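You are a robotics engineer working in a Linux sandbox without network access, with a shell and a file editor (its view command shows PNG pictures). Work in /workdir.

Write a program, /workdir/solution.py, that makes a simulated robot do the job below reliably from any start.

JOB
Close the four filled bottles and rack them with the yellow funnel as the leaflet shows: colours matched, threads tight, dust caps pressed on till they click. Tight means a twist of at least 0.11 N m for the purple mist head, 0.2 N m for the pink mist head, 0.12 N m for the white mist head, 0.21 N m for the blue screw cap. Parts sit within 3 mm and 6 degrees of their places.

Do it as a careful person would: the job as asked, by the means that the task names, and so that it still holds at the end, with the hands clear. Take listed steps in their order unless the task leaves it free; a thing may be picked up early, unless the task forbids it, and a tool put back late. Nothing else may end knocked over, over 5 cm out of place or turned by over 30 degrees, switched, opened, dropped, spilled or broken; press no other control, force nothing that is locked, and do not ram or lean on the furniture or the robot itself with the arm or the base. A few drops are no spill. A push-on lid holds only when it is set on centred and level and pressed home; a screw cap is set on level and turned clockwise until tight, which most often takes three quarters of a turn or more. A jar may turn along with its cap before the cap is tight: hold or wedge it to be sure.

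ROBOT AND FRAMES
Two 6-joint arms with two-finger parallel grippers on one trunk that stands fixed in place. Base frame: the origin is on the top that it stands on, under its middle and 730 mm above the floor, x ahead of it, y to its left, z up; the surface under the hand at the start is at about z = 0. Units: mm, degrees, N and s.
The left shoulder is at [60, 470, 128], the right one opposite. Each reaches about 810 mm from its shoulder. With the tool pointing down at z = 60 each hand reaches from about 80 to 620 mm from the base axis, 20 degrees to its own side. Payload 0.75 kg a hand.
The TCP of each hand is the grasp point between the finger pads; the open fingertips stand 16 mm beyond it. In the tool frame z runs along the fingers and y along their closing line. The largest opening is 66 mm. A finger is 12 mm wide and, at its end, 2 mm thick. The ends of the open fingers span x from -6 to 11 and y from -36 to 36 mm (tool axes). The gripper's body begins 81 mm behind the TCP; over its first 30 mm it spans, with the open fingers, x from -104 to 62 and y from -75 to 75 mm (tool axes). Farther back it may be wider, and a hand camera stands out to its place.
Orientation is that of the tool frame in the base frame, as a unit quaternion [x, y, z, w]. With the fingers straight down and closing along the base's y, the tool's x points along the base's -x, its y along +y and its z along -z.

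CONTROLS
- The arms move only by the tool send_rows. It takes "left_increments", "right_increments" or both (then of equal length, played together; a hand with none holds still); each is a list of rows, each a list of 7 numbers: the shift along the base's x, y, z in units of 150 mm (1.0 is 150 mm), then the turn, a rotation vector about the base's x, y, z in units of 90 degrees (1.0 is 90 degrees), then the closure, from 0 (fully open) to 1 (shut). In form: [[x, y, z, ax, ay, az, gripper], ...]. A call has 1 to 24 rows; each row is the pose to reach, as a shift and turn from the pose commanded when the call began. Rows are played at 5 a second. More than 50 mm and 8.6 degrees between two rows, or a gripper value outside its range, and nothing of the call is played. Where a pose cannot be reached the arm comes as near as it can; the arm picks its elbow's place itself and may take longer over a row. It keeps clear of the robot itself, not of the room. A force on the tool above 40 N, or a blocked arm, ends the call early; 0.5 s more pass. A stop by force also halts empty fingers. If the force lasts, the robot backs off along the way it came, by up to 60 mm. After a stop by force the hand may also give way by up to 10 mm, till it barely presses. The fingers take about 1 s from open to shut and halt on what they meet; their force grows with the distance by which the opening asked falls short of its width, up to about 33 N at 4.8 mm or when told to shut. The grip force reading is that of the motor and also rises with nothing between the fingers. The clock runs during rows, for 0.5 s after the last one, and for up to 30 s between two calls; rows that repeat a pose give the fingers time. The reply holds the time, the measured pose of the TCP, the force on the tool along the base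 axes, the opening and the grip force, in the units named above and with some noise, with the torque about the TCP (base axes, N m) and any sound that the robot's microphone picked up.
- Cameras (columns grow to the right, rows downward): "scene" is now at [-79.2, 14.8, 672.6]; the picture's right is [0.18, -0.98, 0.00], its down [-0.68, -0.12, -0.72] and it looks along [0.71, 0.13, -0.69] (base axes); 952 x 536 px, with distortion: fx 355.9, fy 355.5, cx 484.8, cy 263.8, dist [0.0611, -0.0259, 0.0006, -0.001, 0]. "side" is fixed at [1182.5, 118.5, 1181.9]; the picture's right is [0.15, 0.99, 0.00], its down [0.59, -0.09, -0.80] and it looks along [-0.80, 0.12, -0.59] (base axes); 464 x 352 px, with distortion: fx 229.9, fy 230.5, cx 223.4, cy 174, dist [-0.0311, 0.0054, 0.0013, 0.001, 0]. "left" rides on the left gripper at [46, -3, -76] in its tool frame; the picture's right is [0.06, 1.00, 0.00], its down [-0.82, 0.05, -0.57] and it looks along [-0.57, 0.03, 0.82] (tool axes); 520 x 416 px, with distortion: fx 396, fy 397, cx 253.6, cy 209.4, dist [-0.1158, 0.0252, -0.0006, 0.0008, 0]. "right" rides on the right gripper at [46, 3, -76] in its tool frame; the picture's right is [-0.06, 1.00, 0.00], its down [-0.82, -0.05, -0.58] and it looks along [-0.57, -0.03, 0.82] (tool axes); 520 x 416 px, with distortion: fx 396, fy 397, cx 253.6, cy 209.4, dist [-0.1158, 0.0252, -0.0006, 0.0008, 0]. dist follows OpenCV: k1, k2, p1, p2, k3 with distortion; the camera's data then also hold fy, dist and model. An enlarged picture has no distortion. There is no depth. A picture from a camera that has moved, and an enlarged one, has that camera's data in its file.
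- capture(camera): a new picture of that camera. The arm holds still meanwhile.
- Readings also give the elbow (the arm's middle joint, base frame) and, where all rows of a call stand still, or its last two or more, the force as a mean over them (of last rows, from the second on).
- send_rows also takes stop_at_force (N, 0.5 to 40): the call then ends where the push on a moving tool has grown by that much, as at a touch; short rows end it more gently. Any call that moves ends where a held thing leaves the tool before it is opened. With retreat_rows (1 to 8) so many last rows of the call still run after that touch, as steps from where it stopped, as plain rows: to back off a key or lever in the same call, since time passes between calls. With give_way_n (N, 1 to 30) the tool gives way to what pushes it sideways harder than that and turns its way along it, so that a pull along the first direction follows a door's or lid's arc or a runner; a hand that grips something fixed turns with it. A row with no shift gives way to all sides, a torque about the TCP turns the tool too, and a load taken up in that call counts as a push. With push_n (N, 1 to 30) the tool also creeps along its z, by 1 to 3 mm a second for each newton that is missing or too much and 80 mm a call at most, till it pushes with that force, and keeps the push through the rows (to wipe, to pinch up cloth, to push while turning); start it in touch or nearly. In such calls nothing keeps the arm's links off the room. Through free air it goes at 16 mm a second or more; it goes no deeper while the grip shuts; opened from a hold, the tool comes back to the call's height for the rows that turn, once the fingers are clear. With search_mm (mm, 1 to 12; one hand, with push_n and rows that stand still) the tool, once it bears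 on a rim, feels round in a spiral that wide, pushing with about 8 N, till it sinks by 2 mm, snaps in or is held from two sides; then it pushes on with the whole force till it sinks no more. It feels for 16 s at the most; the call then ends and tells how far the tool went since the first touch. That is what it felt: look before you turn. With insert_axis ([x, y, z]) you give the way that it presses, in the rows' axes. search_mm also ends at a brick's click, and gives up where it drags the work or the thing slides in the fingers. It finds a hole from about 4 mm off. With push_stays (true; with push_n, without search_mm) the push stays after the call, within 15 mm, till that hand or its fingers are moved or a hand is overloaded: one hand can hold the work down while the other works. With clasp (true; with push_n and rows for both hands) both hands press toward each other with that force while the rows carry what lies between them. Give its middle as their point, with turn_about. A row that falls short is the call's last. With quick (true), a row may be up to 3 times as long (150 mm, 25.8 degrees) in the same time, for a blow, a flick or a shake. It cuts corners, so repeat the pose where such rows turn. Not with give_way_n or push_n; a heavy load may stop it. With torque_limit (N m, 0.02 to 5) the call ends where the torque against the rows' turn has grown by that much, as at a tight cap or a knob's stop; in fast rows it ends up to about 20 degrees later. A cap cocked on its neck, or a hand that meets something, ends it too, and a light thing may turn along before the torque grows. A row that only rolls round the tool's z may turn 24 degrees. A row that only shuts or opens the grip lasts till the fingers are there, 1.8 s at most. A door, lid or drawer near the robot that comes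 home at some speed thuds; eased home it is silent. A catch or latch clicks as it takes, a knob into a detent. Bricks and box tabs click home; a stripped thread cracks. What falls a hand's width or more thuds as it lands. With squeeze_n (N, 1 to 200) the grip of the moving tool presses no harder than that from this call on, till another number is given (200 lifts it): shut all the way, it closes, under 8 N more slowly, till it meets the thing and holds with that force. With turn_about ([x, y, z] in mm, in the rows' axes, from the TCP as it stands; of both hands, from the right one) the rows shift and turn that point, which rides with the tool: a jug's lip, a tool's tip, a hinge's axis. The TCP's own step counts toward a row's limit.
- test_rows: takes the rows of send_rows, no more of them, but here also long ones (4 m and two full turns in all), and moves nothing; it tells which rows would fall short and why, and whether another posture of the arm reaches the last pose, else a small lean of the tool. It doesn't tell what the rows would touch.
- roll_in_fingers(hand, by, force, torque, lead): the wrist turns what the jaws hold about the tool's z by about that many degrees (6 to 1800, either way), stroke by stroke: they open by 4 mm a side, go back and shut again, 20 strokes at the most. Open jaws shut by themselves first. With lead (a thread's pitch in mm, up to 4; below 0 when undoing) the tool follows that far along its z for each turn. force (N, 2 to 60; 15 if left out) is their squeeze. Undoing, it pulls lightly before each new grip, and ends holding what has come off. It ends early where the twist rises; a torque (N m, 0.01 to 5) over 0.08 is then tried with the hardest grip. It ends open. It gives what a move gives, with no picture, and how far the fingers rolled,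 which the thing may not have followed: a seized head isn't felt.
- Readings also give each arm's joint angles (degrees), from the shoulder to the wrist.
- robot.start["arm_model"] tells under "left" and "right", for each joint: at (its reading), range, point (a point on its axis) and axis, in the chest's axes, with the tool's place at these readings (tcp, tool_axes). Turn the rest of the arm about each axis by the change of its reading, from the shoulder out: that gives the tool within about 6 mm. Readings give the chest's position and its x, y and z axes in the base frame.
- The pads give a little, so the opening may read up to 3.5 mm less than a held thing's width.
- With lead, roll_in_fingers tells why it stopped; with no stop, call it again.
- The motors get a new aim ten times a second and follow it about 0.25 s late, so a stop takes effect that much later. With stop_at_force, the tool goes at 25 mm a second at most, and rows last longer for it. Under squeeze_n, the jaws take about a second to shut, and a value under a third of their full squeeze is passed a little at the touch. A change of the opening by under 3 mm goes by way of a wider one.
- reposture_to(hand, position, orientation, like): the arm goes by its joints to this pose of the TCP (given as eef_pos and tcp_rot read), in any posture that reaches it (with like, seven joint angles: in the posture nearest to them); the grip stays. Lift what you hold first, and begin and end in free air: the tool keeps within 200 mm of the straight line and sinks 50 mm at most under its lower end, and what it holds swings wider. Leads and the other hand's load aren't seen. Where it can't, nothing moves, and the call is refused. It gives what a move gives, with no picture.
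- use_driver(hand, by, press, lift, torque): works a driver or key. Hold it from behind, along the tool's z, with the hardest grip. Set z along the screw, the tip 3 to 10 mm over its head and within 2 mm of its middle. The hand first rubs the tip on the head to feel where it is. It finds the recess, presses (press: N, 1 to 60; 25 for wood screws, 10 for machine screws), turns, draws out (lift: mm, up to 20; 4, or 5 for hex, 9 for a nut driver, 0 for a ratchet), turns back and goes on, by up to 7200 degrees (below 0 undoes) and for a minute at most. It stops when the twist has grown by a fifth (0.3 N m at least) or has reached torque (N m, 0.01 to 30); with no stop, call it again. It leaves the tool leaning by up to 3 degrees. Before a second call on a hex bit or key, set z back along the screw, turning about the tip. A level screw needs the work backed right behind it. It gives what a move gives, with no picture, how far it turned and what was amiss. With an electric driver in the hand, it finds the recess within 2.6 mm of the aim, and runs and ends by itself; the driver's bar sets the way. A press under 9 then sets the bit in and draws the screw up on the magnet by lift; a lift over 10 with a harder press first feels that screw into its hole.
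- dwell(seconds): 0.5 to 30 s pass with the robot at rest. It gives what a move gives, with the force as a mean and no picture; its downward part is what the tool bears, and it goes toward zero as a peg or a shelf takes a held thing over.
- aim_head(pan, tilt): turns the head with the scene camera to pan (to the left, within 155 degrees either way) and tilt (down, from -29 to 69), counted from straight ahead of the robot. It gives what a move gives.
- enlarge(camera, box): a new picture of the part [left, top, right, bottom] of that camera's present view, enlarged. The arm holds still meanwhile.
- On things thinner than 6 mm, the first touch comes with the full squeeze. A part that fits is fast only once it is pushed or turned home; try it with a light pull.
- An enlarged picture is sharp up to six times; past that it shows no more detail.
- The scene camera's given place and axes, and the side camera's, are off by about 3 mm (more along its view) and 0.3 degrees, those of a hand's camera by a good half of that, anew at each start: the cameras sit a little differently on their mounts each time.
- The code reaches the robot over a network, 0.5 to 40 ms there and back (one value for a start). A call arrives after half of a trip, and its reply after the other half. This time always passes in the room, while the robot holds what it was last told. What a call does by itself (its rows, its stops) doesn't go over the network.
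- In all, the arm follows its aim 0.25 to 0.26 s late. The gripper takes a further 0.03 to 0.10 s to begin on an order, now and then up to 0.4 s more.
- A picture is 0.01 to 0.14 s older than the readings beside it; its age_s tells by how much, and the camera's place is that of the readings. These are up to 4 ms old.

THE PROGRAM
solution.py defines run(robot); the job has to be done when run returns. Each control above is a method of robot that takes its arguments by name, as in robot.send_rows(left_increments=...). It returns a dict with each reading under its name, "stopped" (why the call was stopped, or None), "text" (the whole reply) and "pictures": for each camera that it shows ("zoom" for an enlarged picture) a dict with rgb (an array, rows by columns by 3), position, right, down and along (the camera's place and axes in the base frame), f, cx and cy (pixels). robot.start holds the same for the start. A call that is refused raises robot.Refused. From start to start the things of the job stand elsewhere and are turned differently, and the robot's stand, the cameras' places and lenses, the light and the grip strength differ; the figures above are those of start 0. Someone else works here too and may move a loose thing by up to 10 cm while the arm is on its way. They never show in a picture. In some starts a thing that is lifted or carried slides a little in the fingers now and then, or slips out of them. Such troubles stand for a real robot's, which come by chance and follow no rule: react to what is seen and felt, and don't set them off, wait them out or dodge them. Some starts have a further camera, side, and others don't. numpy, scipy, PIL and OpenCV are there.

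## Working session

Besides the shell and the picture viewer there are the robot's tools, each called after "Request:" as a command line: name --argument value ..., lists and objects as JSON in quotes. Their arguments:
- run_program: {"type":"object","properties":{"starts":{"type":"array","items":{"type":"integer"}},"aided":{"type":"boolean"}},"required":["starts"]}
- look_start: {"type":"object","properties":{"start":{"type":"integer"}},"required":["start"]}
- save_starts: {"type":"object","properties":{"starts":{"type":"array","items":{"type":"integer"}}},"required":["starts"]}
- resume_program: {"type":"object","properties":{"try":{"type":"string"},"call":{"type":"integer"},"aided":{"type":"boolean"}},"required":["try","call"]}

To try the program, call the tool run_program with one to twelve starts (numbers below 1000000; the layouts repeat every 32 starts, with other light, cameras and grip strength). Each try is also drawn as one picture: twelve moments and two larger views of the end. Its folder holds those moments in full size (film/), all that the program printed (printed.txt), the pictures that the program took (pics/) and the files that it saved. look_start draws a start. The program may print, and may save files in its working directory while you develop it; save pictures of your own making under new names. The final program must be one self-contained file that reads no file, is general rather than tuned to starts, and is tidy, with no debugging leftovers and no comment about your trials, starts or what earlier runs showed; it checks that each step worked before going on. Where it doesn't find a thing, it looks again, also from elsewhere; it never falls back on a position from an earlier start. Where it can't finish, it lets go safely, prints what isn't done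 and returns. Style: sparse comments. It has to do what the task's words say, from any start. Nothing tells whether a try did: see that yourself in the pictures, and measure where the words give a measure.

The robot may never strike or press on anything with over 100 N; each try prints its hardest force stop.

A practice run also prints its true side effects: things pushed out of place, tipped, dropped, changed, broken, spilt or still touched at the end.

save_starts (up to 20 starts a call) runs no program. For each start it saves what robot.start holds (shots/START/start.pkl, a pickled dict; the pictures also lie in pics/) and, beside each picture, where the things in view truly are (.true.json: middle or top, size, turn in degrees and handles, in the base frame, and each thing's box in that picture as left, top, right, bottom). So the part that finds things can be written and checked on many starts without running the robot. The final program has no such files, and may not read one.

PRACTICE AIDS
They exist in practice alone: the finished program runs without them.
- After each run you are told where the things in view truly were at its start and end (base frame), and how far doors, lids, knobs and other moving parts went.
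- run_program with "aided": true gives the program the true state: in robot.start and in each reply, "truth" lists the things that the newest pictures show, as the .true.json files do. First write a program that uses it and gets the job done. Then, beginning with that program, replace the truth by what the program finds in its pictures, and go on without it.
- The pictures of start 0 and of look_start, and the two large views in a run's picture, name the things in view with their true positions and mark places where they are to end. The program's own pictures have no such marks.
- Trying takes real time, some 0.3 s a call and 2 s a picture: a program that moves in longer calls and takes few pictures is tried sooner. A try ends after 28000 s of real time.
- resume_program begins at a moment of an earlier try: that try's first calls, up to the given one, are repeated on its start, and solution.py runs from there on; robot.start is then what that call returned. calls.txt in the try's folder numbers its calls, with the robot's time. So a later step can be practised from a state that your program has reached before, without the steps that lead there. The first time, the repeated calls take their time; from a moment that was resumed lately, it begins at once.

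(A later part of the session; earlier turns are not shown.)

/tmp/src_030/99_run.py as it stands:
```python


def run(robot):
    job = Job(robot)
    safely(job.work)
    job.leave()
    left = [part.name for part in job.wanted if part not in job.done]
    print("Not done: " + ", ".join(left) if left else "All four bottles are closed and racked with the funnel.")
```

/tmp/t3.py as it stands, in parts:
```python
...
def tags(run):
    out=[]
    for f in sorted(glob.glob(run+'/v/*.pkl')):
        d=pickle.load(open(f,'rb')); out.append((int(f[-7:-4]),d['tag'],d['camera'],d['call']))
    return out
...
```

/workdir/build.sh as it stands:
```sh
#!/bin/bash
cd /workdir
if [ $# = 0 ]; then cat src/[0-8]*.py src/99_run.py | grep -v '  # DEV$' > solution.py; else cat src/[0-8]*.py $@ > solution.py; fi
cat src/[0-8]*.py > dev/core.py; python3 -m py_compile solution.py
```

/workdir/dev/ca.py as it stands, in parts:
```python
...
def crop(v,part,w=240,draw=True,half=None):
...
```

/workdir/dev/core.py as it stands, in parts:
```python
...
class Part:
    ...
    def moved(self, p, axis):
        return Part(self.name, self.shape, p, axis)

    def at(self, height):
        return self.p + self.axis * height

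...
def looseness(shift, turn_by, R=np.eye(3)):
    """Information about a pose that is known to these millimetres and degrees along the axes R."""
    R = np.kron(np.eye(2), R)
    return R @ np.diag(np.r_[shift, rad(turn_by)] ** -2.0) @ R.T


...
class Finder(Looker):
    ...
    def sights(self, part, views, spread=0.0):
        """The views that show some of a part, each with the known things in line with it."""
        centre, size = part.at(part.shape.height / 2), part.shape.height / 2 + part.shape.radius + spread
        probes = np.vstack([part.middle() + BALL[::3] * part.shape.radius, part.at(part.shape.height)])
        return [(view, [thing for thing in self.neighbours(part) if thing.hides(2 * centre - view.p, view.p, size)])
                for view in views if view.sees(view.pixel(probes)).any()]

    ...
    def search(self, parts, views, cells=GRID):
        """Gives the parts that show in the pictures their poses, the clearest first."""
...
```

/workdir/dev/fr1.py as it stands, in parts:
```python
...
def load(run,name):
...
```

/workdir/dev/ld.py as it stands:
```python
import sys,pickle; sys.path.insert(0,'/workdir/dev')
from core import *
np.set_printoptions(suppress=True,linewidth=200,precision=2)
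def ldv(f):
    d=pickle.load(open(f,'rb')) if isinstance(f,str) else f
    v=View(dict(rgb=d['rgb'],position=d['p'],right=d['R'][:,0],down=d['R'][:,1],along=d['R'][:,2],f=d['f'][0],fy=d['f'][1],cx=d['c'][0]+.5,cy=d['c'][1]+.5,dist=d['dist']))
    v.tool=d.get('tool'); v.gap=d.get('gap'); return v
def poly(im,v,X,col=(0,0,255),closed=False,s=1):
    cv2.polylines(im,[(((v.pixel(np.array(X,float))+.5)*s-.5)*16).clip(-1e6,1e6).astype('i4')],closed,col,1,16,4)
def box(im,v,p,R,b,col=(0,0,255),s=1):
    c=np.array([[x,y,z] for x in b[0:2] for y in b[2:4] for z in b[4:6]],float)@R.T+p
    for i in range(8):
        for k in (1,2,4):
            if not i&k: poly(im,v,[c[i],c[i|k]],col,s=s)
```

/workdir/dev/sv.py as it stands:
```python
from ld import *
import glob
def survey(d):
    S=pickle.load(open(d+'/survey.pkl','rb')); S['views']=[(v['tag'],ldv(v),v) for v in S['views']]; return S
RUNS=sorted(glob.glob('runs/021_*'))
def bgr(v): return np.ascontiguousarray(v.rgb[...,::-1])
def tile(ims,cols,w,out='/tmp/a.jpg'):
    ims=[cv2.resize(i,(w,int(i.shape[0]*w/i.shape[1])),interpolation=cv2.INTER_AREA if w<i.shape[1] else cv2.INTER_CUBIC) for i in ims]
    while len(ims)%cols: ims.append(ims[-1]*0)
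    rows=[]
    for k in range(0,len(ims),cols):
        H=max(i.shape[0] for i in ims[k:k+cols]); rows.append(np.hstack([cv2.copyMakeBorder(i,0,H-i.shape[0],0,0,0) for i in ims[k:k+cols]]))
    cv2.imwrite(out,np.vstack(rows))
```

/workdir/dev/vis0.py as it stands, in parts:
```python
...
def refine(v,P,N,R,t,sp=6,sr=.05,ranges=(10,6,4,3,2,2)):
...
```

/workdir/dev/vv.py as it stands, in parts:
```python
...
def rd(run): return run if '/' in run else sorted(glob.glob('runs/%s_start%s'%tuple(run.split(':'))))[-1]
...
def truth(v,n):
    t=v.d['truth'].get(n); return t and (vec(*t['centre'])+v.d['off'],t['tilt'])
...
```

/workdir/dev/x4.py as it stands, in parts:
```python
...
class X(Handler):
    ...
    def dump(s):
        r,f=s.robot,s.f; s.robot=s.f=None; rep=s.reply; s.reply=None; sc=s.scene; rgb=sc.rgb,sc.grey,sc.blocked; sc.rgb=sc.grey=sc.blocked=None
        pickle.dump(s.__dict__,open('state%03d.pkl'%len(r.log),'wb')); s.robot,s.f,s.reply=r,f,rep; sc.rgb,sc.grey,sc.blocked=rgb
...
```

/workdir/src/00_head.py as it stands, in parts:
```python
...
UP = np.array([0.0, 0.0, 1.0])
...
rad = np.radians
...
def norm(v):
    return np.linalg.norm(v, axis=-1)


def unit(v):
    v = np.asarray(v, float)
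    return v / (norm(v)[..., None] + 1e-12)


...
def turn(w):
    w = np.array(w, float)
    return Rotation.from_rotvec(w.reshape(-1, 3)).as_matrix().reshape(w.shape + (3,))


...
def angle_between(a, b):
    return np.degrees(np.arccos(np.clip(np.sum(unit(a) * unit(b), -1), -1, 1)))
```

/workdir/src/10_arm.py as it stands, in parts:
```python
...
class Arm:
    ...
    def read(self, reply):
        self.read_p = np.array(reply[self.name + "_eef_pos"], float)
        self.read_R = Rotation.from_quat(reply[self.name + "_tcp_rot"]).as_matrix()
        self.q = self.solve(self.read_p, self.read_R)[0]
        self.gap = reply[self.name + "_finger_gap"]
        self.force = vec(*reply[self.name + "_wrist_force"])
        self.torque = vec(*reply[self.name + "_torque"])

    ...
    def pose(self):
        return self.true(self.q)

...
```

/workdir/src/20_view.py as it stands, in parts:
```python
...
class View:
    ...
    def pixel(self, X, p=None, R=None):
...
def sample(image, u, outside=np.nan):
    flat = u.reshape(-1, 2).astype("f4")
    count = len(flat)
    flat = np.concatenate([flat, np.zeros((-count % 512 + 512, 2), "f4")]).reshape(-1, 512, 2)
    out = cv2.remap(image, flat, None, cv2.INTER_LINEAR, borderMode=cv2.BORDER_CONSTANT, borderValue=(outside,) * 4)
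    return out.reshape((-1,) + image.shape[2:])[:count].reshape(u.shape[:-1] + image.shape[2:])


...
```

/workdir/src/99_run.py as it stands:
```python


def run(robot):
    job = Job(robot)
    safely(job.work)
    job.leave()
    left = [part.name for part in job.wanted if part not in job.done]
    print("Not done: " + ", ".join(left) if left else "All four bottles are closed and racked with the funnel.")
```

```bash
cd /workdir; for s in 288 290 291 297; do echo == $s; grep -E "RAISED|RECOVER|SKIP|DONE|stroke|EXC|FINISHED" runs/035_start$s/out.txt | cut -c1-130 | grep -v "DONE .*bottle"; done | head -150
```

```text
== 288
169|244   SKIP stroke [-1 -1 0] t0 y-78 [-1 -2 4] t0 y-58
170|244   RAISED purple mist head 4.0 v49 [-1 -2 4] t0 y-58
173|246 RECOVER the purple mist head is not fast
210|305   stroke 329  [-0 -1 0] t0 y41 [-0 -1 2] t0 y-28
219|319   stroke 548 TIGHT [1 0 0] t0 y39 [1 0 0] t0 y124
220|319   RAISED pink mist head -0.0 v60 [1 0 0] t0 y124
223|321 RECOVER the pink mist head is not fast
257|370   stroke 329  [1 0 0] t0 y-45 [-0 0 3] t0 y-39
268|387   stroke 557 TIGHT [1 0 0] t0 y-48 [-0 0 1] t0 y112
269|387   RAISED white mist head 0.9 v71 [-0 0 1] t0 y112
272|389 DONE white mist head [0 0 0] t0 y112
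287|408   RAISED purple-banded bottle 14.7 v77 [-1 0 14] t1 y-78
291|411   RAISED purple-banded bottle 14.6 v79 [-0 0 15] t1 y-79
295|414   RAISED purple-banded bottle 14.6 v81 [-1 -1 14] t3 y-79
299|417   RAISED purple-banded bottle 14.5 v83 [-0 0 14] t1 y-81
303|421   RAISED purple-banded bottle 14.2 v85 [-2 -1 14] t2 y-83
315|436 RECOVER the purple mist head sticks on its neck
327|449   RAISED pink-banded bottle 14.7 v89 [1 0 14] t0 y40
331|452   RAISED pink-banded bottle 14.4 v91 [1 0 14] t3 y39
335|455   RAISED pink-banded bottle 13.9 v93 [-1 0 12] t2 y39
339|458   RAISED pink-banded bottle 13.4 v95 [2 0 10] t3 y38
343|462   RAISED pink-banded bottle 7.9 v97 [-0 0 7] t2 y40
354|477 RECOVER the pink mist head sticks on its neck
368|502   stroke 329  [1 0 0] t0 y-86 [1 0 2] t0 y-32
379|521   stroke 564 TIGHT [-0 0 0] t0 y-91 [-0 0 0] t0 y111
380|521   RAISED purple mist head -0.0 v101 [-0 0 0] t0 y111
383|523 DONE purple mist head [-0 0 0] t0 y111
396|543   stroke 583 TIGHT [-0 0 0] t0 y24 [-0 0 0] t0 y104
397|543   RAISED pink mist head 1.3 v106 [-0 0 0] t0 y104
400|545 DONE pink mist head [-0 0 0] t0 y104
430|590   SKIP stroke [-0 0 0] t0 y-135 [-1 -0 4] t0 y9
431|590   RAISED blue screw cap 2.9 v118 [-1 -0 4] t0 y9
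434|591 RECOVER the blue screw cap is not fast
455|624   RAISED refill bottle 14.1 v126 [-0 0 15] t0 y-135
459|627   RAISED refill bottle 13.7 v128 [-0 0 14] t1 y-135
463|630   RAISED refill bottle 14.2 v130 [-1 0 15] t1 y-135
467|634   RAISED refill bottle 14.3 v132 [-0 0 14] t1 y-134
471|637   RAISED refill bottle 14.4 v134 [-1 -1 15] t2 y-134
484|653 RECOVER the blue screw cap sticks on its neck
497|672   stroke 329  [-0 -1 0] t0 y-135 [-1 -1 1] t0 y41
507|687   stroke 444 TIGHT [-1 0 0] t0 y-133 [-2 -0 -0] t0 y-75
508|687   RAISED blue screw cap -0.5 v138 [-2 -0 -0] t0 y-75
511|689 DONE blue screw cap [-1 0 -0] t0 y-75
513|695 FINISHED w1291
== 290
188|254   SKIP stroke [1 -0 0] t0 y-87 [2 -1 4] t0 y-58
189|254   RAISED purple mist head 3.9 v50 [2 -1 4] t0 y-58
192|256 RECOVER the purple mist head is not fast
230|310   stroke 329  [-2 0 1] t4 y176 [-2 1 3] t4 y-28
243|330   stroke 546 TIGHT [0 0 0] t0 y169 [1 1 1] t0 y122
244|330   RAISED pink mist head -0.1 v62 [1 1 1] t0 y122
247|332 RECOVER the pink mist head is not fast
284|384   stroke 329  [0 -1 0] t0 y13 [-0 -1 2] t0 y-48
297|405   stroke 601 TIGHT [0 0 0] t0 y11 [-0 0 0] t0 y65
298|405   RAISED white mist head 0.6 v73 [-0 0 0] t0 y65
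301|407 DONE white mist head [0 0 0] t0 y65
316|423   RAISED purple-banded bottle 13.5 v79 [0 -1 12] t1 y-87
320|426   RAISED purple-banded bottle 13.3 v81 [1 0 12] t2 y-88
324|430   RAISED purple-banded bottle 13.2 v83 [0 -1 11] t2 y-88
328|433   RAISED purple-banded bottle 8.4 v85 [1 -1 9] t2 y-89
332|436   RAISED purple-banded bottle 7.9 v87 [0 -1 8] t2 y-90
345|453 RECOVER the purple mist head sticks on its neck
360|472   RAISED pink-banded bottle 14.4 v91 [1 1 13] t2 y169
364|475   RAISED pink-banded bottle 14.3 v93 [-1 1 13] t3 y169
368|478   RAISED pink-banded bottle 13.6 v95 [1 0 12] t2 y167
372|482   RAISED pink-banded bottle 13.0 v97 [-1 1 11] t3 y164
376|486   RAISED pink-banded bottle 7.4 v99 [0 0 7] t1 y163
386|500 RECOVER the pink mist head sticks on its neck
400|522   stroke 329  [0 0 0] t0 y-107 [0 0 2] t0 y-27
411|540   stroke 565 TIGHT [1 0 0] t0 y-111 [1 0 0] t0 y106
412|540   RAISED purple mist head -0.4 v103 [1 0 0] t0 y106
415|542 DONE purple mist head [1 0 0] t0 y106
429|562   stroke 572 TIGHT [0 1 0] t0 y151 [0 1 0] t0 y100
430|562   RAISED pink mist head 0.2 v108 [0 1 0] t0 y100
433|564 DONE pink mist head [0 1 0] t0 y100
476|627   SKIP stroke [1 0 0] t0 y-163 [1 0 4] t0 y-126
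477|627   RAISED blue screw cap 3.0 v120 [1 0 4] t0 y-126
480|629 RECOVER the blue screw cap is not fast
495|652   RAISED refill bottle 14.6 v128 [1 -1 14] t0 y-163
499|655   RAISED refill bottle 14.6 v130 [-0 0 13] t0 y-163
503|659   RAISED refill bottle 14.6 v132 [1 -1 14] t1 y-163
507|662   RAISED refill bottle 14.2 v134 [-0 0 13] t1 y-163
511|665   RAISED refill bottle 14.4 v136 [1 -1 14] t2 y-163
523|680 RECOVER the blue screw cap sticks on its neck
539|703   stroke 329  [1 0 0] t0 y-170 [1 0 0] t0 y-95
550|719   stroke 447 TIGHT [1 0 0] t0 y-169 [1 0 -0] t0 y146
551|719   RAISED blue screw cap -0.7 v140 [1 0 -0] t0 y146
554|721 DONE blue screw cap [1 0 -0] t0 y146
555|725 FINISHED w1948
== 291
197|277   SKIP stroke [-0 0 0] t0 y-105 [0 -0 4] t0 y-19
198|277   RAISED purple mist head 4.6 v50 [0 -0 4] t0 y-19
201|280 RECOVER the purple mist head is not fast
239|338   stroke 329  [0 -1 0] t0 y-25 [-1 -1 2] t0 y-29
250|355   stroke 549 TIGHT [1 0 0] t0 y-28 [0 -0 0] t0 y122
251|355   RAISED pink mist head 0.8 v61 [0 -0 0] t0 y122
254|357 RECOVER the pink mist head is not fast
310|434   stroke 330  [-1 0 0] t0 y154 [-1 -0 3] t0 y-37
319|450   stroke 556 TIGHT [-1 0 0] t0 y153 [-1 -0 1] t0 y113
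320|450   RAISED white mist head 1.0 v73 [-1 -0 1] t0 y113
323|452 DONE white mist head [1 0 0] t0 y113
336|469   RAISED purple-banded bottle 13.6 v79 [-1 0 12] t0 y-105
340|472   RAISED purple-banded bottle 13.6 v81 [-1 -1 12] t1 y-105
344|475   RAISED purple-banded bottle 13.6 v83 [-1 0 10] t1 y-105
348|479   RAISED purple-banded bottle 14.0 v85 [-4 0 11] t0 y-105
352|482   RAISED purple-banded bottle 13.9 v87 [0 0 11] t1 y-105
364|498 RECOVER the purple mist head sticks on its neck
378|513   RAISED pink-banded bottle 14.5 v91 [-0 1 15] t1 y-28
382|516   RAISED pink-banded bottle 14.5 v93 [-2 -0 15] t3 y-30
386|520   RAISED pink-banded bottle 14.7 v95 [-0 -0 14] t1 y-31
390|523   RAISED pink-banded bottle 13.3 v97 [-2 1 12] t3 y-33
394|526   RAISED pink-banded bottle 13.7 v99 [1 -0 10] t2 y-35
406|542 RECOVER the pink mist head sticks on its neck
422|567   stroke 329  [-0 -0 0] t0 y-109 [-0 -0 2] t0 y12
433|585   stroke 549 TIGHT [-0 1 0] t0 y-110 [-0 1 0] t0 y163
434|585   RAISED purple mist head 0.7 v103 [-0 1 0] t0 y163
437|587 DONE purple mist head [-0 1 0] t0 y163
451|608   stroke 568 TIGHT [-0 1 0] t0 y-41 [-0 1 0] t0 y108
452|608   RAISED pink mist head 0.5 v108 [-0 1 0] t0 y108
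455|610 DONE pink mist head [-0 1 0] t0 y108
485|652   SKIP stroke [-1 -0 0] t0 y82 [-1 -1 3] t0 y-68
486|652   RAISED blue screw cap 3.0 v119 [-1 -1 3] t0 y-68
489|654 RECOVER the blue screw cap is not fast
504|676   RAISED refill bottle 14.1 v127 [-1 -0 14] t0 y82
508|679   RAISED refill bottle 6.9 v129 [-0 -0 10] t1 y82
512|682   RAISED refill bottle 13.8 v131 [-1 -0 11] t1 y79
516|686   RAISED refill bottle 13.6 v133 [-0 -0 11] t1 y77
520|689   RAISED refill bottle 7.5 v135 [-1 1 8] t2 y76
533|706 RECOVER the blue screw cap sticks on its neck
546|727   stroke 329  [-1 -0 0] t0 y72 [-1 -1 0] t0 y-45
556|742   stroke 458 TIGHT [-1 1 0] t0 y56 [-1 0 -1] t0 y-175
557|742   RAISED blue screw cap -1.0 v139 [-1 0 -1] t0 y-175
560|744 DONE blue screw cap [-1 1 -0] t0 y-175
562|750 FINISHED w1931
== 297
164|232   SKIP stroke [0 -0 0] t0 y-32 [-0 -1 4] t0 y-70
165|232   RAISED purple mist head 4.6 v49 [-0 -1 4] t0 y-70
168|234 RECOVER the purple mist head is not fast
206|292   stroke 328  [0 -1 0] t0 y-56 [0 -1 3] t0 y-27
217|310   stroke 609 TIGHT [1 -0 0] t0 y-69 [1 -0 1] t0 y61
218|310   RAISED pink mist head 0.3 v60 [1 -0 1] t0 y61
221|312 RECOVER the pink mist head is not fast
259|364   stroke 329  [-0 0 0] t0 y88 [0 1 2] t0 y-45
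269|382   stroke 574 TIGHT [-0 0 0] t0 y80 [0 1 0] t0 y93
270|382   RAISED white mist head 1.1 v71 [0 1 0] t0 y93
273|384 DONE white mist head [-0 0 0] t0 y93
285|400   RAISED purple-banded bottle 13.7 v77 [-0 0 13] t0 y-32
289|403   RAISED purple-banded bottle 14.1 v79 [-1 0 13] t2 y-32
293|406   RAISED purple-banded bottle 13.4 v81 [-0 0 12] t1 y-32
```

```bash
cd /workdir; ./build.sh; grep -E "blu" /tmp/t3.log | awk '{print}' | head -5; ./py - <<'E'
import pickle,numpy as np
R=pickle.load(open('/tmp/t3.pkl','rb'))
for c in 'pur','pin','whi','blu':
    D=np.array([r[3][0][0][2] for r in R if r[1]==c]); print(c,len(D),np.round(np.sort(D)[[0,len(D)//2,-3,-2,-1]],2))
E
grep -n -A32 "PICK refill" runs/034_start294/out.txt | cut -c1-150
```

```text
027_start111 blu [-0. -0. -0.] | [-1.8 -0.1 -0.7] 1.51 | [-1.3  0.2 -1.6] 1.56 | [-1.5 -0.1 -0.5] 1.39 | [-0.9 -0.   1. ] 1.33 | [-1.1 -0.4  0.8] 1.25
027_start135 blu [ 0. -0. -1.] | [ 0.1 -0.9 -0.8] 1.52 | [ 0.2 -0.4 -0. ] 1.60 | [ 0.  -0.4 -1.1] 1.33 | [ 0.2 -0.5 -0.1] 1.74 | [ 0.2 -0.6 -0.3] 1.46
027_start136 blu [-0.  1. -0.] | [-0.3 -0.3 -1.3] 1.75 | [-0.4 -0.3 -1.5] 1.77 | [-0.4 -0.3 -1.2] 1.84 | [-0.3  0.2  0.2] 1.73 | [-0.3  0.1 -0.4] 1.72
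027_start137 blu [-1. -0. -0.] | [-0.5  0.1 -0.9] 1.43 | [-0.1 -0.3  0.1] 1.53 | [-0.4 -0.  -0.7] 1.54 | [-0.2 -0.2 -0.3] 1.51 | [-0.2 -0.2 -0.3] 1.50
027_start151 blu [-0. -1. -1.] | [-0.4 -1.1 -0.6] 1.72 | [-0.6 -1.  -0.9] 1.76 | [-0.5 -1.1 -1. ] 1.80 | [-0.5 -0.8 -0.2] 1.72 | [-0.5 -0.9 -0.5] 1.74
pur 26 [-0.69 -0.01  0.36  0.46  0.63]
pin 31 [-0.58  0.24  0.89  0.93  0.96]
whi 26 [-0.4   0.26  0.98  1.02  1.63]
blu 29 [-1.96 -0.95 -0.6  -0.58 -0.56]
58:224|312 PICK refill bottle [494 -3 0] [0.0 0.0 1.0] right tilt -30 low 66.0 skew 0 cost 25 w698
59-227|319   fit v55 0.12*0.74 moved [0.0 -0.6 0.2] e[-1 0 1] t0/0
60-232|328   shut gap 52.6 F[-5 -7 -0]
61-234|330   grip v56 0.10*0.80 gap 52.6 dmid [-0.1 0.0 -1.6] daxis 0.7 e[-1 -0 2] t1/0
62-238|335   grip v58 0.11*0.88 gap 52.6 dmid [-0.7 0.6 0.4] daxis 1.0 e[1 0 2] t2/0
63-243|343   lower from [0.2 0.2 27.6] to [2.5 -1.3 19.7] F [1 3 6]
64-245|344   grip v59 0.11*0.81 gap 52.5 dmid [0.1 -0.3 -0.9] daxis 1.2 e[1 -0 3] t1/5
65-248|350   lower from [-0.2 -0.5 26.8] to [2.7 -2.0 20.1] F [1 2 7]
66-250|351   grip v60 0.12*0.61 gap 52.5 dmid [0.4 -0.2 -0.3] daxis 1.2 e[0 -0 3] t1/5
67-256|360   lower from [0.0 -0.4 27.4] to [5.8 -3.2 20.4] F [2 1 9]
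68-258|362   grip v61 0.12*0.62 gap 52.4 dmid [0.7 0.0 0.3] daxis 0.3 e[-1 0 2] t0/9
69-265|371   lower from [0.0 0.3 26.7] to [3.3 -2.2 19.2] F [1 -6 0]
70-267|373   grip v62 0.12*0.53 gap 52.3 dmid [-0.1 -0.1 -0.4] daxis 0.3 e[-0 0 2] t1/13
71-273|381   lower from [0.1 0.0 28.2] to [2.9 -2.5 20.8] F [-2 -7 7]
72-275|383   grip v63 0.13*0.42 gap 51.6 dmid [0.0 0.0 0.0] daxis 0.0 e[-1 1 1] t0/16
73-282|393   lower from [0.8 -0.8 28.2] to [3.3 -2.6 21.6] F [2 5 4]
74-284|394   grip v64 0.13*0.47 gap 51.6 dmid [0.0 0.0 0.0] daxis 0.0 e[-0 -0 1] t1/17
75-288|400   lower from [0.1 -0.1 27.5] to [2.1 -2.3 18.5] F [0 -2 6]
76-290|402   grip v65 0.12*0.40 gap 51.6 dmid [0.0 0.0 0.0] daxis 0.0 e[-0 0 1] t0/20
77-294|408   lower from [-0.2 0.1 27.6] to [1.8 -2.3 20.6] F [0 7 9]
78-296|410   grip v66 0.12*0.54 gap 51.5 dmid [-0.4 -0.6 -0.1] daxis 0.0 e[-1 -0 0] t0/21
79-299|415   lower from [-0.2 -0.4 27.4] to [0.5 -0.1 21.4] F [-0 2 7]
80-301|417   grip v67 0.12*0.52 gap 51.6 dmid [-0.1 -0.2 0.0] daxis 0.2 e[-0 -0 1] t0/22
81-301|417 RECOVER the refill bottle does not go onto its seat
82-306|422   grip v69 0.08*0.58 gap 51.6 dmid [0.0 0.8 -0.8] daxis 0.1 e[0 -0 2] t0/22
83-308|426   lower from [-0.2 0.7 4.3] to [-0.3 1.6 4.4] F [0 3 6]
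84-310|428   grip v70 0.10*0.57 gap 51.6 dmid [0.5 -0.2 -0.4] daxis 0.3 e[-0 1 1] t0/22
85-313|433   lower from [0.0 0.4 4.4] to [0.2 0.4 4.3] F [-1 -3 1]
86-315|434   grip v71 0.10*0.42 gap 51.6 dmid [0.0 0.0 0.0] daxis 0.0 e[-1 -0 2] t1/22
87-317|438   lower from [0.4 0.1 4.2] to [3.5 -0.8 3.7] F [0 -3 4]
88-319|439   grip v72 0.07*0.66 gap 51.6 dmid [1.1 0.2 1.3] daxis 0.2 e[-1 0 -1] t1/25
89-324|446   lower from [0.2 0.5 4.3] to [0.8 0.2 1.8] F [-1 2 3]
90:326|449 PICK refill bottle [323 -67 10] [0.0 0.0 1.0] right tilt 0 low 66.0 skew 0 cost 12 w949
91-329|457   glance v73 refill bottle moved [-28.5 8.1 -1.8] e[1 0 -0] t0/0
92-330|457   fit v74 0.20*0.61 moved [-1.1 1.3 0.0] e[-1 1 -0] t0/0
93-330|457 RECOVER the refill bottle has shifted
94:331|465 PICK refill bottle [294 -58 8] [0.0 0.0 1.0] right tilt 0 low 66.0 skew 0 cost 12 w976
95-334|473   fit v76 0.14*0.61 moved [0.3 -0.8 0.0] e[-0 1 -0] t0/0
96-342|486   shut gap 52.6 F[2 2 1]
97-344|488   grip v77 0.21*0.82 gap 52.6 dmid [-0.7 -0.3 0.0] daxis 0.2 e[0 -1 0] t0/0
98-348|491   grip v79 0.21*0.55 gap 51.9 dmid [-0.9 -0.1 0.7] daxis 0.2 e[-0 0 -0] t0/1
99-355|501   lower from [1.0 0.4 26.8] to [-0.1 -0.1 13.8] F [-1 0 -3]
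100-356|503   lower from [-0.1 -0.1 13.8] to [-0.3 -0.4 0.2] F [-2 -0 -3]
101-360|506   fit v81 0.17*0.71 moved [-1.2 0.1 0.1] e[-0 0 0] t0/0
102-360|506 DONE refill bottle [-1 -0 0] t0 y-109
103-363|513   fit v82 0.80*1.00 moved [0.6 -0.5 0.0] e[0 0 -1] t0/0
104-364|513  ends blue screw cap v83 keep [0.0 0.0 1.0] [0.00 0.00 0.04 1.00] e[0 0 -1] t0/0
105-364|513 PICK blue screw cap [454 -426 -0] [0.0 0.0 1.0] right tilt 0 low 3.5 skew 0 cost 22 w1059
106-368|519   fit v85 0.58*0.83 moved [-0.5 0.3 -0.1] e[-0 1 -1] t0/0
107-372|526   shut gap 24.2 F[-2 -1 -0]
108-374|528   grip v86 0.67*0.76 gap 24.2 dmid [-0.1 0.0 0.2] daxis 0.1 e[-0 1 -0] t0/0
109-378|534   grip v88 0.36*1.00 gap 24.2 dmid [-0.4 0.0 0.3] daxis 0.3 e[-1 -0 -1] t0/0
110-378|534   host moved [0.2 0.2 0.0] e[1 0 -0] t0/0
111-387|548   lower from [0.9 -0.8 3.9] to [0.5 -0.5 -0.3] F [-0 0 -1]
112-397|558 TRIAL blu d 3.0 True left -0.3 F[-0 0 -1]  | held v89 [-0.2 1.5 -0.7] [1 1 0] t1 y-109 [2 3 5] t1 y-10 | loose v90 [0.9 -1.2 -1.7] [0 -0 0
113-399|559   wiggle [5 -0 13] t4 y-109 [10 -1 17] t4 y-5 [-1 -1 -2]
114-402|562   wiggle [-5 -0 14] t4 y-110 [-10 -0 17] t4 y-6 [3 5 -0]
115-405|565   wiggle [0 5 11] t4 y-110 [-2 9 15] t4 y-6 [-2 -7 -4]
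116-408|568   wiggle [0 -0 0] t0 y-110 [-2 -14 19] t1 y-8 [-1 -0 -1]
117-410|570   after [0 -0 0] t0 y-110 [-1 -1 18] t1 y-8
118-412|571   grip v97 0.42*1.00 gap 23.5 dmid [-0.4 0.2 0.5] daxis 0.1 e[0 -0 0] t0/1
119-412|571   host moved [0.3 0.5 0.0] e[0 1 -0] t0/0
120-418|582   lower from [0.7 -0.2 3.2] to [0.1 -0.7 -0.1] F [-1 -2 -1]
121-425|588 TRIAL blu d -3.0 True left -0.1 F[-1 -2 -1]  | held v98 [0.6 -1.5 -0.7] [0 -1 0] t1 y-110 [-1 -4 5] t1 y-7 | loose v99 [1.1 -1.1 -1.4] [0 
122-427|589   wiggle [5 -0 12] t5 y-110 [11 -2 15] t5 y-5 [-1 -2 -3]
123-430|592   wiggle [-5 -0 15] t4 y-111 [-10 -1 19] t4 y-6 [3 5 1]
124-433|595   wiggle [0 4 10] t3 y-111 [-1 7 14] t3 y-6 [-2 -8 -4]
125-436|598   wiggle [0 -0 0] t0 y-111 [-1 -15 21] t2 y-6 [1 3 0]
126-438|599   after [0 -0 0] t0 y-111 [-2 -2 18] t2 y-6
```

```bash
cd /workdir; ./py dev/vv.py 3 034:294:56,58,59,62,66,72
```

```text
(no output)
```

View /tmp/a.jpg

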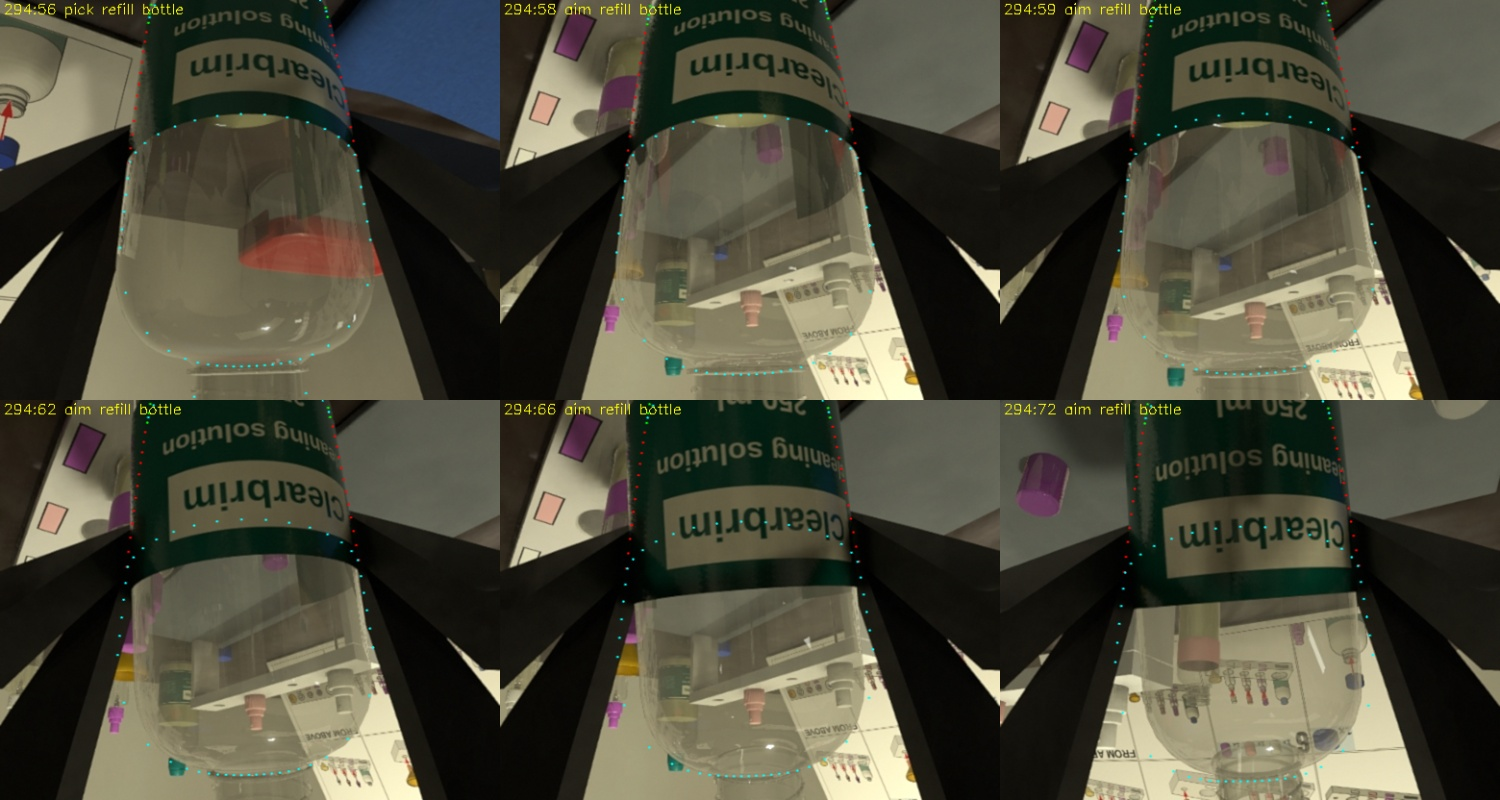

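```bash
cd /workdir; sed -n 146,160p src/45_find.py; cat > /tmp/g1.py <<'E'
from t3 import *
ims=[]
for run in sorted(glob.glob('runs/03[45]_*')+glob.glob('runs/030_*'))[:18]:
    T=tags(run)
    a=[t for t in T if t[1]=='aim refill bottle']
    if not a: continue
    B,v=load(run,a[0][0]-1); P=B.parts['refill bottle']
    ims.append(crop(v,P,250,True,half=90,label=run[5:]+' %d'%(a[0][0]-1)))
tile(ims,6,250)
E
./py /tmp/g1.py
```

```text
            alike = sample(view.paint(part.colour), both, 0)
            inside, outside = np.take_along_axis(alike, paint[None, ..., None], -1)[..., 0]
            if part.colour == "white":
                outside = outside * ramp(np.abs(np.subtract(*sample(view.tones, both, 0)[..., 0])), 0.4, 0.1)
            contrast = np.where(backed(X, view.p, part, things) & (paint == OWN), inside * 0.3, inside - outside * 0.8)
            weight = weight[..., None] * (paint[..., None] == paints) / len(which) * 2
            got, seen = got + (weight * contrast[..., None]).sum(-2), seen + weight.sum(-2)
        score = np.maximum(got / (seen + 0.2 / len(paints)), 0.02).prod(-1) ** (1 / len(paints))
        return score * (1 if part.shape.opaque else 1.3), seen.sum(-1)

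    def refine(self, part, sights, prior, pivot, reaches=(3, 2, 1.2, 0.8)):
        """Fits a part's contour to the edges in the pictures; the prior is about its point at height 'pivot'."""
        centre, axis, moved = part.at(pivot), part.axis, np.zeros(6)
        share = 0.0
        for reach in reaches:
```

View /tmp/a.jpg

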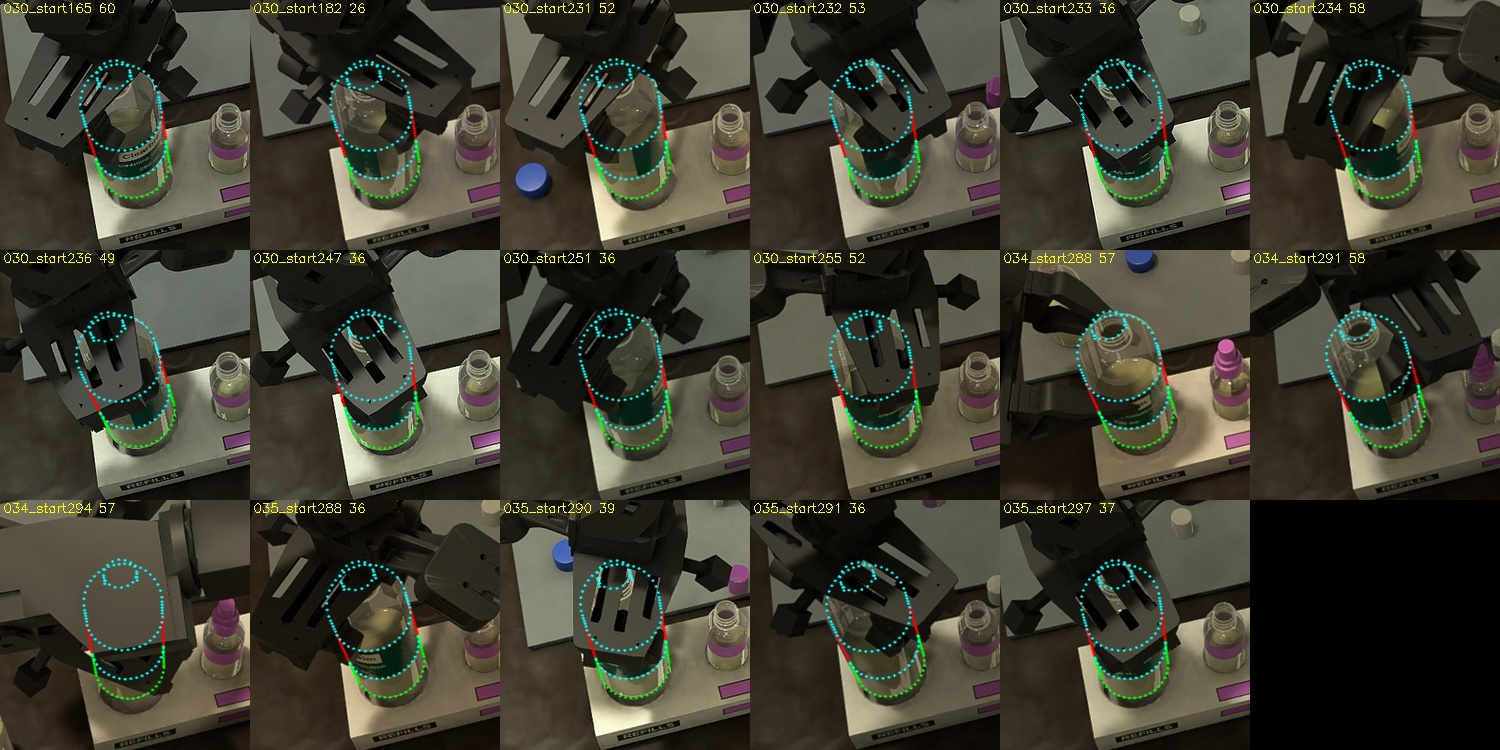

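```bash
cd /workdir; ./py - <<'E'
import glob,re,collections
S=collections.defaultdict(list)
for f in sorted(glob.glob('runs/02[6-9]_*/out.txt')+glob.glob('runs/03*/out.txt')):
    L=open(f).read().split('\n'); cur=None
    for l in L:
        m=re.search(r'PICK (.*?) \[.* tilt (-?\d+) low (\S+)',l)
        if m or 'DONE' in l or 'RECOVER' in l:
            if cur and 'bottle' in cur[0] and cur[3]: S[cur[0][:3]].append((cur[3],cur[1],cur[2],f[5:17]))
            cur=[m[1],int(m[2]),float(m[3]),0] if m else None
        m=re.search(r'lower from \[\S+ \S+ (\S+)\]',l)
        if cur and m and float(m[1])>22: cur[3]+=1
for k,v in S.items():
    print(k,sorted(collections.Counter(x[0] for x in v).items()))
    print('  ',[x for x in v if x[0]>1])
print(sorted(collections.Counter((x[1],x[2]) for x in S['ref']).items()))
E
```

```text
pur [(1, 38), (2, 4)]
   [(2, -20, 32.0, '027_start137'), (2, -20, 32.0, '027_start138'), (2, -10, 32.0, '030_start165'), (2, -20, 32.0, '035_start297')]
pin [(1, 39), (2, 4)]
   [(2, -20, 32.0, '028_start161'), (2, 0, 32.0, '029_start208'), (2, -30, 32.0, '029_start212'), (2, 30, 32.0, '030_start165')]
whi [(1, 31), (2, 5), (3, 1), (4, 1), (5, 1)]
   [(2, -50, 51.0, '027_start137'), (2, -30, 51.0, '027_start76/'), (5, -40, 51.0, '028_start171'), (2, 0, 32.0, '028_start186'), (2, -10, 32.0, '030_start165'), (2, -10, 32.0, '030_start232'), (3, -30, 32.0, '030_start236'), (4, -40, 32.0, '035_start290')]
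ref [(1, 38), (2, 3), (4, 2), (8, 1), (9, 2)]
   [(8, -30, 66.0, '026_start134'), (4, -20, 66.0, '028_start182'), (9, 0, 66.0, '029_start195'), (2, 0, 66.0, '030_start231'), (4, 0, 66.0, '030_start232'), (2, -20, 66.0, '034_start291'), (9, -30, 66.0, '034_start294'), (2, 0, 66.0, '035_start291')]
[((-60, 66.0), 2), ((-30, 66.0), 4), ((-20, 66.0), 3), ((-10, 66.0), 15), ((0, 66.0), 21), ((10, 66.0), 1)]
```

```bash
cd /workdir; cat > /tmp/g2.py <<'E'
from t3 import *
def one(a):
    run,i=a
    B,v=load(run,i); arm=v.arm; P=arm.held
    if P is None: return ''
    p,R=arm.pose(); pinch=(p+R[:,2]*8-P.p)@P.axis; sights=B.sights(P,[v],30)
    o=[]
    for t in range(-24,25,4):
        ax=turn(R[:,1]*rad(t))@P.axis
        f=B.refine(P.moved(P.at(pinch)-ax*pinch,ax),sights,looseness((1.5,1.5,1.5),(0.7,1.5,0.7),R),pinch,(2.5,1.5,1,.6))
        o.append('%2.0f'%(f.edges*100))
    return '%s %3d true %2d est %2.0f | %s'%(run[5:],i,truth(v,P.name)[1],angle_between(P.axis,UP),' '.join(o))
J=[]
for r in '026:134','028:182','029:195','030:232','034:294','030:231','035:291':
    run=rd(r); J+=[(run,t[0]) for t in tags(run) if t[1]=='aim refill bottle' and t[2]!='scene']
print(' '*34,' '.join('%2d'%abs(t) for t in range(-24,25,4)))
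print('\n'.join(Pool(2).map(one,J)))
E
./py /tmp/g2.py
```

```text
                                   24 20 16 12  8  4  0  4  8 12 16 20 24
026_start134  53 true  0 est  0 | 25 29 26 41 38 66 78 57 53 54 38 36 31
026_start134  54 true  3 est  1 | 33 35 31 37 40 52 85 54 51 41 43 42 35
026_start134  55 true  7 est  0 | 30 27 30 33 52 52 83 79 64 32 58 42 33
026_start134  56 true  5 est  1 | 32 25 33 38 51 55 81 68 75 52 36 39 36
026_start134  57 true 12 est  1 | 28 31 30 33 40 41 54 60 89 60 61 48 37
026_start134  58 true 16 est  1 | 22 34 26 40 46 46 46 58 54 71 92 55 31
026_start134  59 true  1 est  0 | 17 28 27 28 65 74 60 51 43 25 25 23 14
026_start134  60 true  3 est  0 | 27 21 20 21 33 40 77 75 34 21 23 18 11
026_start134  61 true  6 est  0 | 25 31 26 46 39 36 51 78 57 42 22 15 17
026_start134  63 true  5 est  1 | 28 33 33 29 41 56 59 85 46 40 24 27 17
026_start134  68 true  1 est  0 | 42 33 41 42 53 63 74 44 41 41 20 42 33
028_start182  33 true  0 est  0 | 25 28 28 38 40 52 78 65 41 44 43 49 48
028_start182  34 true  0 est  0 | 25 22 24 35 45 46 82 58 50 48 46 54 41
028_start182  35 true  1 est  1 | 30 27 32 34 42 53 72 65 44 50 37 33 35
028_start182  36 true  1 est  0 | 23 30 22 35 47 44 76 60 44 54 50 35 38
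029_start195  16 true  1 est  0 | 32 46 31 44 56 59 55 45 39 40 30 37 30
029_start195  17 true  2 est  0 | 32 27 33 62 50 46 53 49 47 30 37 25 30
029_start195  18 true  2 est  1 | 33 40 34 57 45 48 58 60 44 35 40 28 33
029_start195  19 true  3 est  0 | 39 42 29 36 42 59 63 67 47 45 29 29 18
029_start195  20 true  3 est  0 | 37 43 39 30 48 48 64 68 51 31 35 31 28
029_start195  21 true  3 est  0 | 43 33 37 46 50 60 61 63 50 40 36 34 29
029_start195  22 true  4 est  0 | 27 37 23 43 59 65 76 70 53 25 35 29 25
029_start195  23 true  5 est  0 | 22 38 26 35 33 62 62 65 63 48 23 26 21
029_start195  24 true  6 est  1 | 29 43 17 28 53 56 71 77 68 44 31 30 28
029_start195  25 true  7 est  0 | 28 37 46 39 40 63 65 76 68 43 25 35 25
029_start195  27 true  7 est  1 | 20 19 41 39 45 65 60 75 54 48 53 40 29
029_start195  28 true  6 est  1 | 26 27 27 36 40 55 64 69 60 48 49 26 25
029_start195  33 true  0 est  0 | 23 45 48 55 53 59 83 46 50 40 36 40 42
030_start232  54 true  1 est  0 | 25 22 26 28 30 48 50 33 27 29 15 15 29
030_start232  55 true  7 est  2 | 27 22 41 29 17 21 48 44 38 24 33 31 39
030_start232  56 true  6 est  1 | 21 26 32 24 24 25 58 41 34 36 34 39 47
030_start232  57 true  6 est  1 | 26 16 33 27 22 32 62 53 33 27 35 43 51
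034_start294  58 true  0 est  1 | 55 48 49 56 63 79 88 64 43 39 42 38 35
034_start294  59 true  5 est  0 | 51 43 47 31 46 63 81 84 66 43 38 45 42
034_start294  60 true  5 est  0 | 49 46 38 39 49 55 61 80 49 49 54 39 31
034_start294  61 true  9 est  0 | 43 39 36 38 47 50 62 67 66 59 45 49 34
034_start294  62 true 13 est  0 | 31 41 49 44 42 56 53 61 66 58 49 50 45
034_start294  63 true 16 est  0 | 37 32 29 35 50 46 42 61 55 54 77 46 51
034_start294  64 true 17 est  1 | 38 36 41 43 53 43 47 41 58 51 66 31 42
034_start294  65 true 20 est  0 | 30 40 32 36 41 46 40 40 63 44 56 65 41
034_start294  66 true 21 est  0 | 28 35 27 42 37 52 54 48 61 56 56 60 43
034_start294  67 true 22 est  0 | 35 31 34 39 40 49 52 48 53 53 64 59 54
034_start294  69 true 22 est  0 | 35 40 41 48 50 60 58 59 64 58 49 81 42
034_start294  70 true 22 est  0 | 33 34 45 49 37 54 57 54 66 66 59 79 54
034_start294  71 true 22 est  1 | 35 36 33 43 48 50 42 49 47 68 56 69 49
034_start294  72 true 25 est  1 | 32 40 36 41 46 35 66 52 61 58 72 63 51
034_start294  79 true  1 est  0 | 25 27 19 31 39 43 55 48 46 25 17 22 21
030_start231  53 true  1 est  0 | 47 34 44 28 38 49 73 47 28 34 34 23 25
030_start231  54 true  0 est  0 | 36 28 35 32 30 49 76 50 27 23 32 34 18
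035_start291  37 true  1 est  0 | 50 27 41 40 33 52 57 53 34 29 30 26 33
035_start291  38 true  2 est  0 | 18 30 38 42 47 63 61 49 35 34 30 25 28
```

```bash
cd /workdir; ./py dev/vv.py 3 029:195:16,25 030:232:54,55 026:134:55 028:182:34 030:231:53 035:291:37 034:291:59
```

```text
(no output)
```

View /tmp/a.jpg

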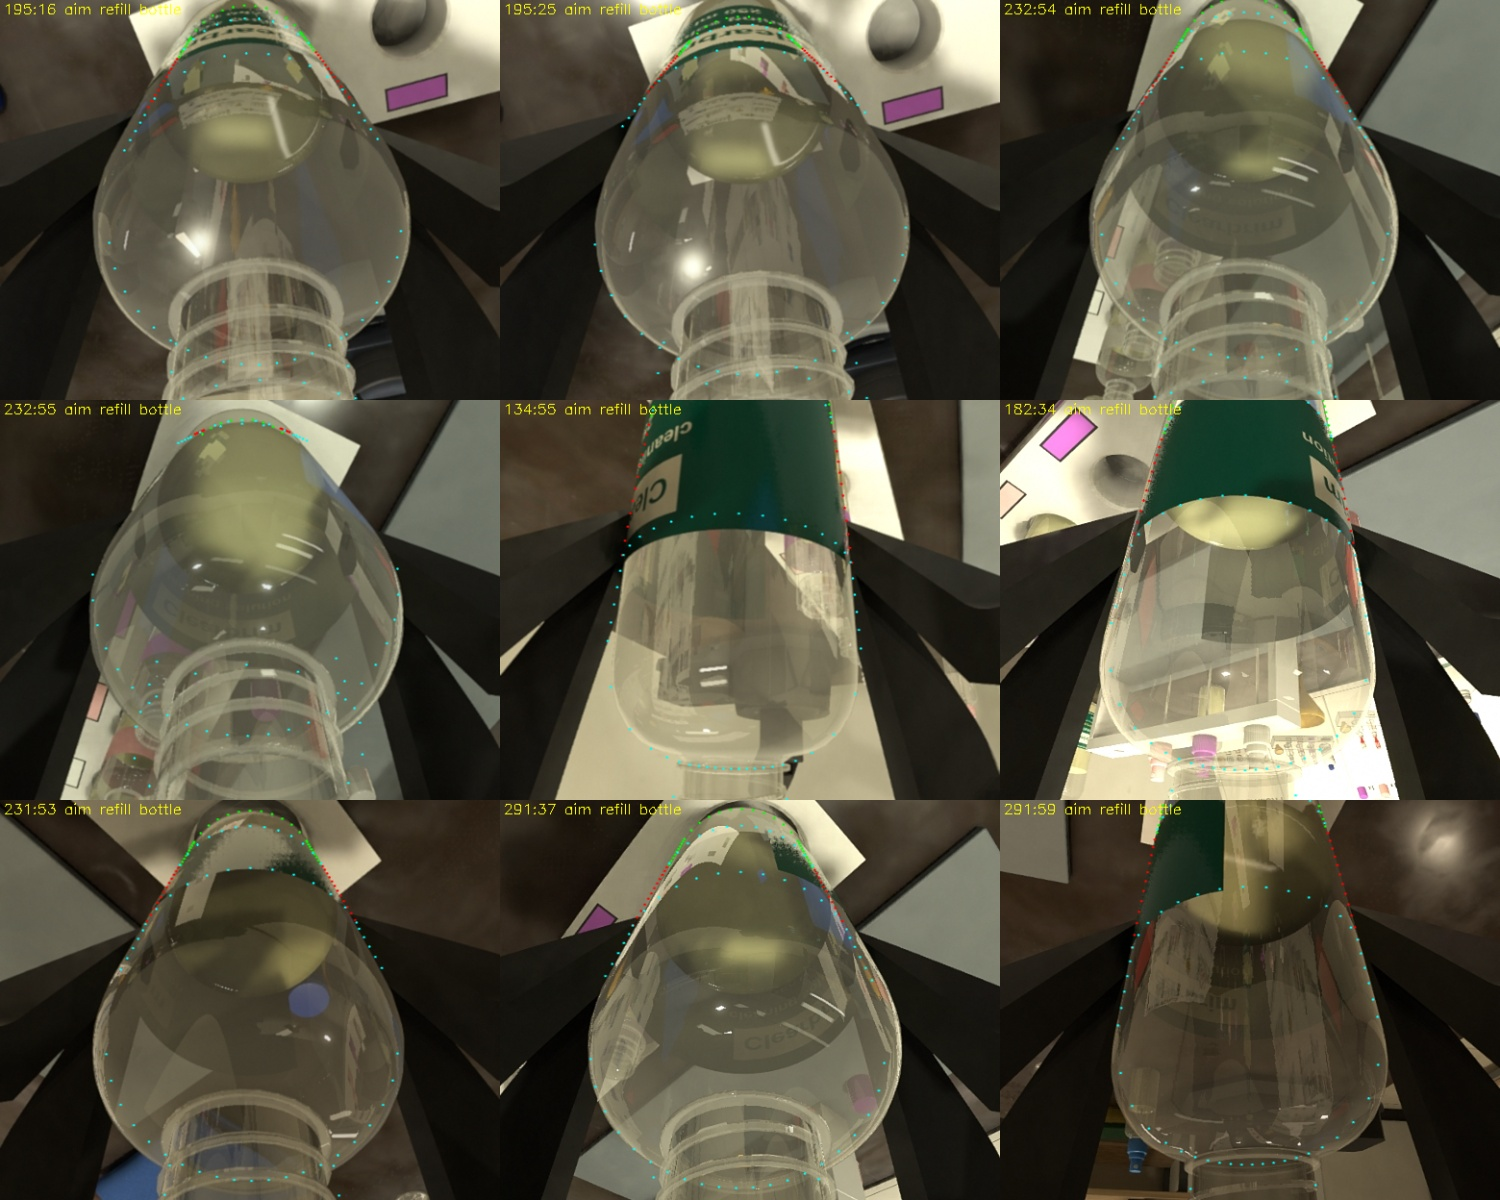

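```bash
cd /workdir; cat > /tmp/g3.py <<'E'
from t3 import *
J=[]
for run in sorted(glob.glob('runs/02[6-9]_*')+glob.glob('runs/03[045]_*')):
    if not os.path.isdir(run+'/v'): continue
    for f in sorted(glob.glob(run+'/v/*.pkl')):
        d=pickle.load(open(f,'rb'))
        if d['camera']=='scene': continue
        a=d['arms'][d['camera']=='right']
        if a['held'] and 'bottle' in a['held'] or d['tag']=='pick refill bottle': J.append((run,int(f[-7:-4]),d['tag'],a['held'],d['truth'].get(a['held'],{}).get('tilt')))
pickle.dump(J,open('/tmp/held.pkl','wb')); print(len(J),collections.Counter((j[2]) for j in J))
E
./py /tmp/g3.py
cat > /tmp/g4.py <<'E'
from t3 import *
J=pickle.load(open('/tmp/held.pkl','rb')); ims=[]
for run,i,tag,held,tt in J:
    if 'refill' not in tag or tag.startswith('aim'): continue
    B,v=load(run,i); P=B.parts['refill bottle']
    el=90-angle_between(v.p-P.at(120),P.axis)
    if abs(el)>22: continue
    side=unit(np.cross(P.axis,v.p-P.p)); s=8
    x,z=np.meshgrid(np.arange(-31,31,1/s),np.arange(146,84,-1/s))
    im=sample(v.rgb.astype('f4'),v.pixel(P.p+x[...,None]*side+z[...,None]*P.axis),0)[...,::-1]; im=np.ascontiguousarray((im*1.4).clip(0,255).astype('u1'))
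    for zz in range(90,146,5):
        for xx in range(-30,31,5): cv2.circle(im,(int((xx+31)*s),int((146-zz)*s)),1,(0,0,255),-1)
        cv2.putText(im,str(zz),(0,int((146-zz)*s)),0,.35,(0,255,255))
    cv2.putText(im,'%s %d el%.0f d%.0f'%(run[5:],i,el,norm(v.p-P.at(120))),(40,14),0,.45,(0,255,255)); ims.append(im)
print(len(ims)); tile(ims[:9],3,496)
E
./py /tmp/g4.py
```

```text
448 Counter({'pick refill bottle': 94, 'aim refill bottle': 88, 'aim white-banded bottle': 51, 'aim pink-banded bottle': 46, 'aim purple-banded bottle': 45, 'pick pink-banded bottle': 43, 'pick purple-banded bottle': 42, 'pick white-banded bottle': 39})
10
```

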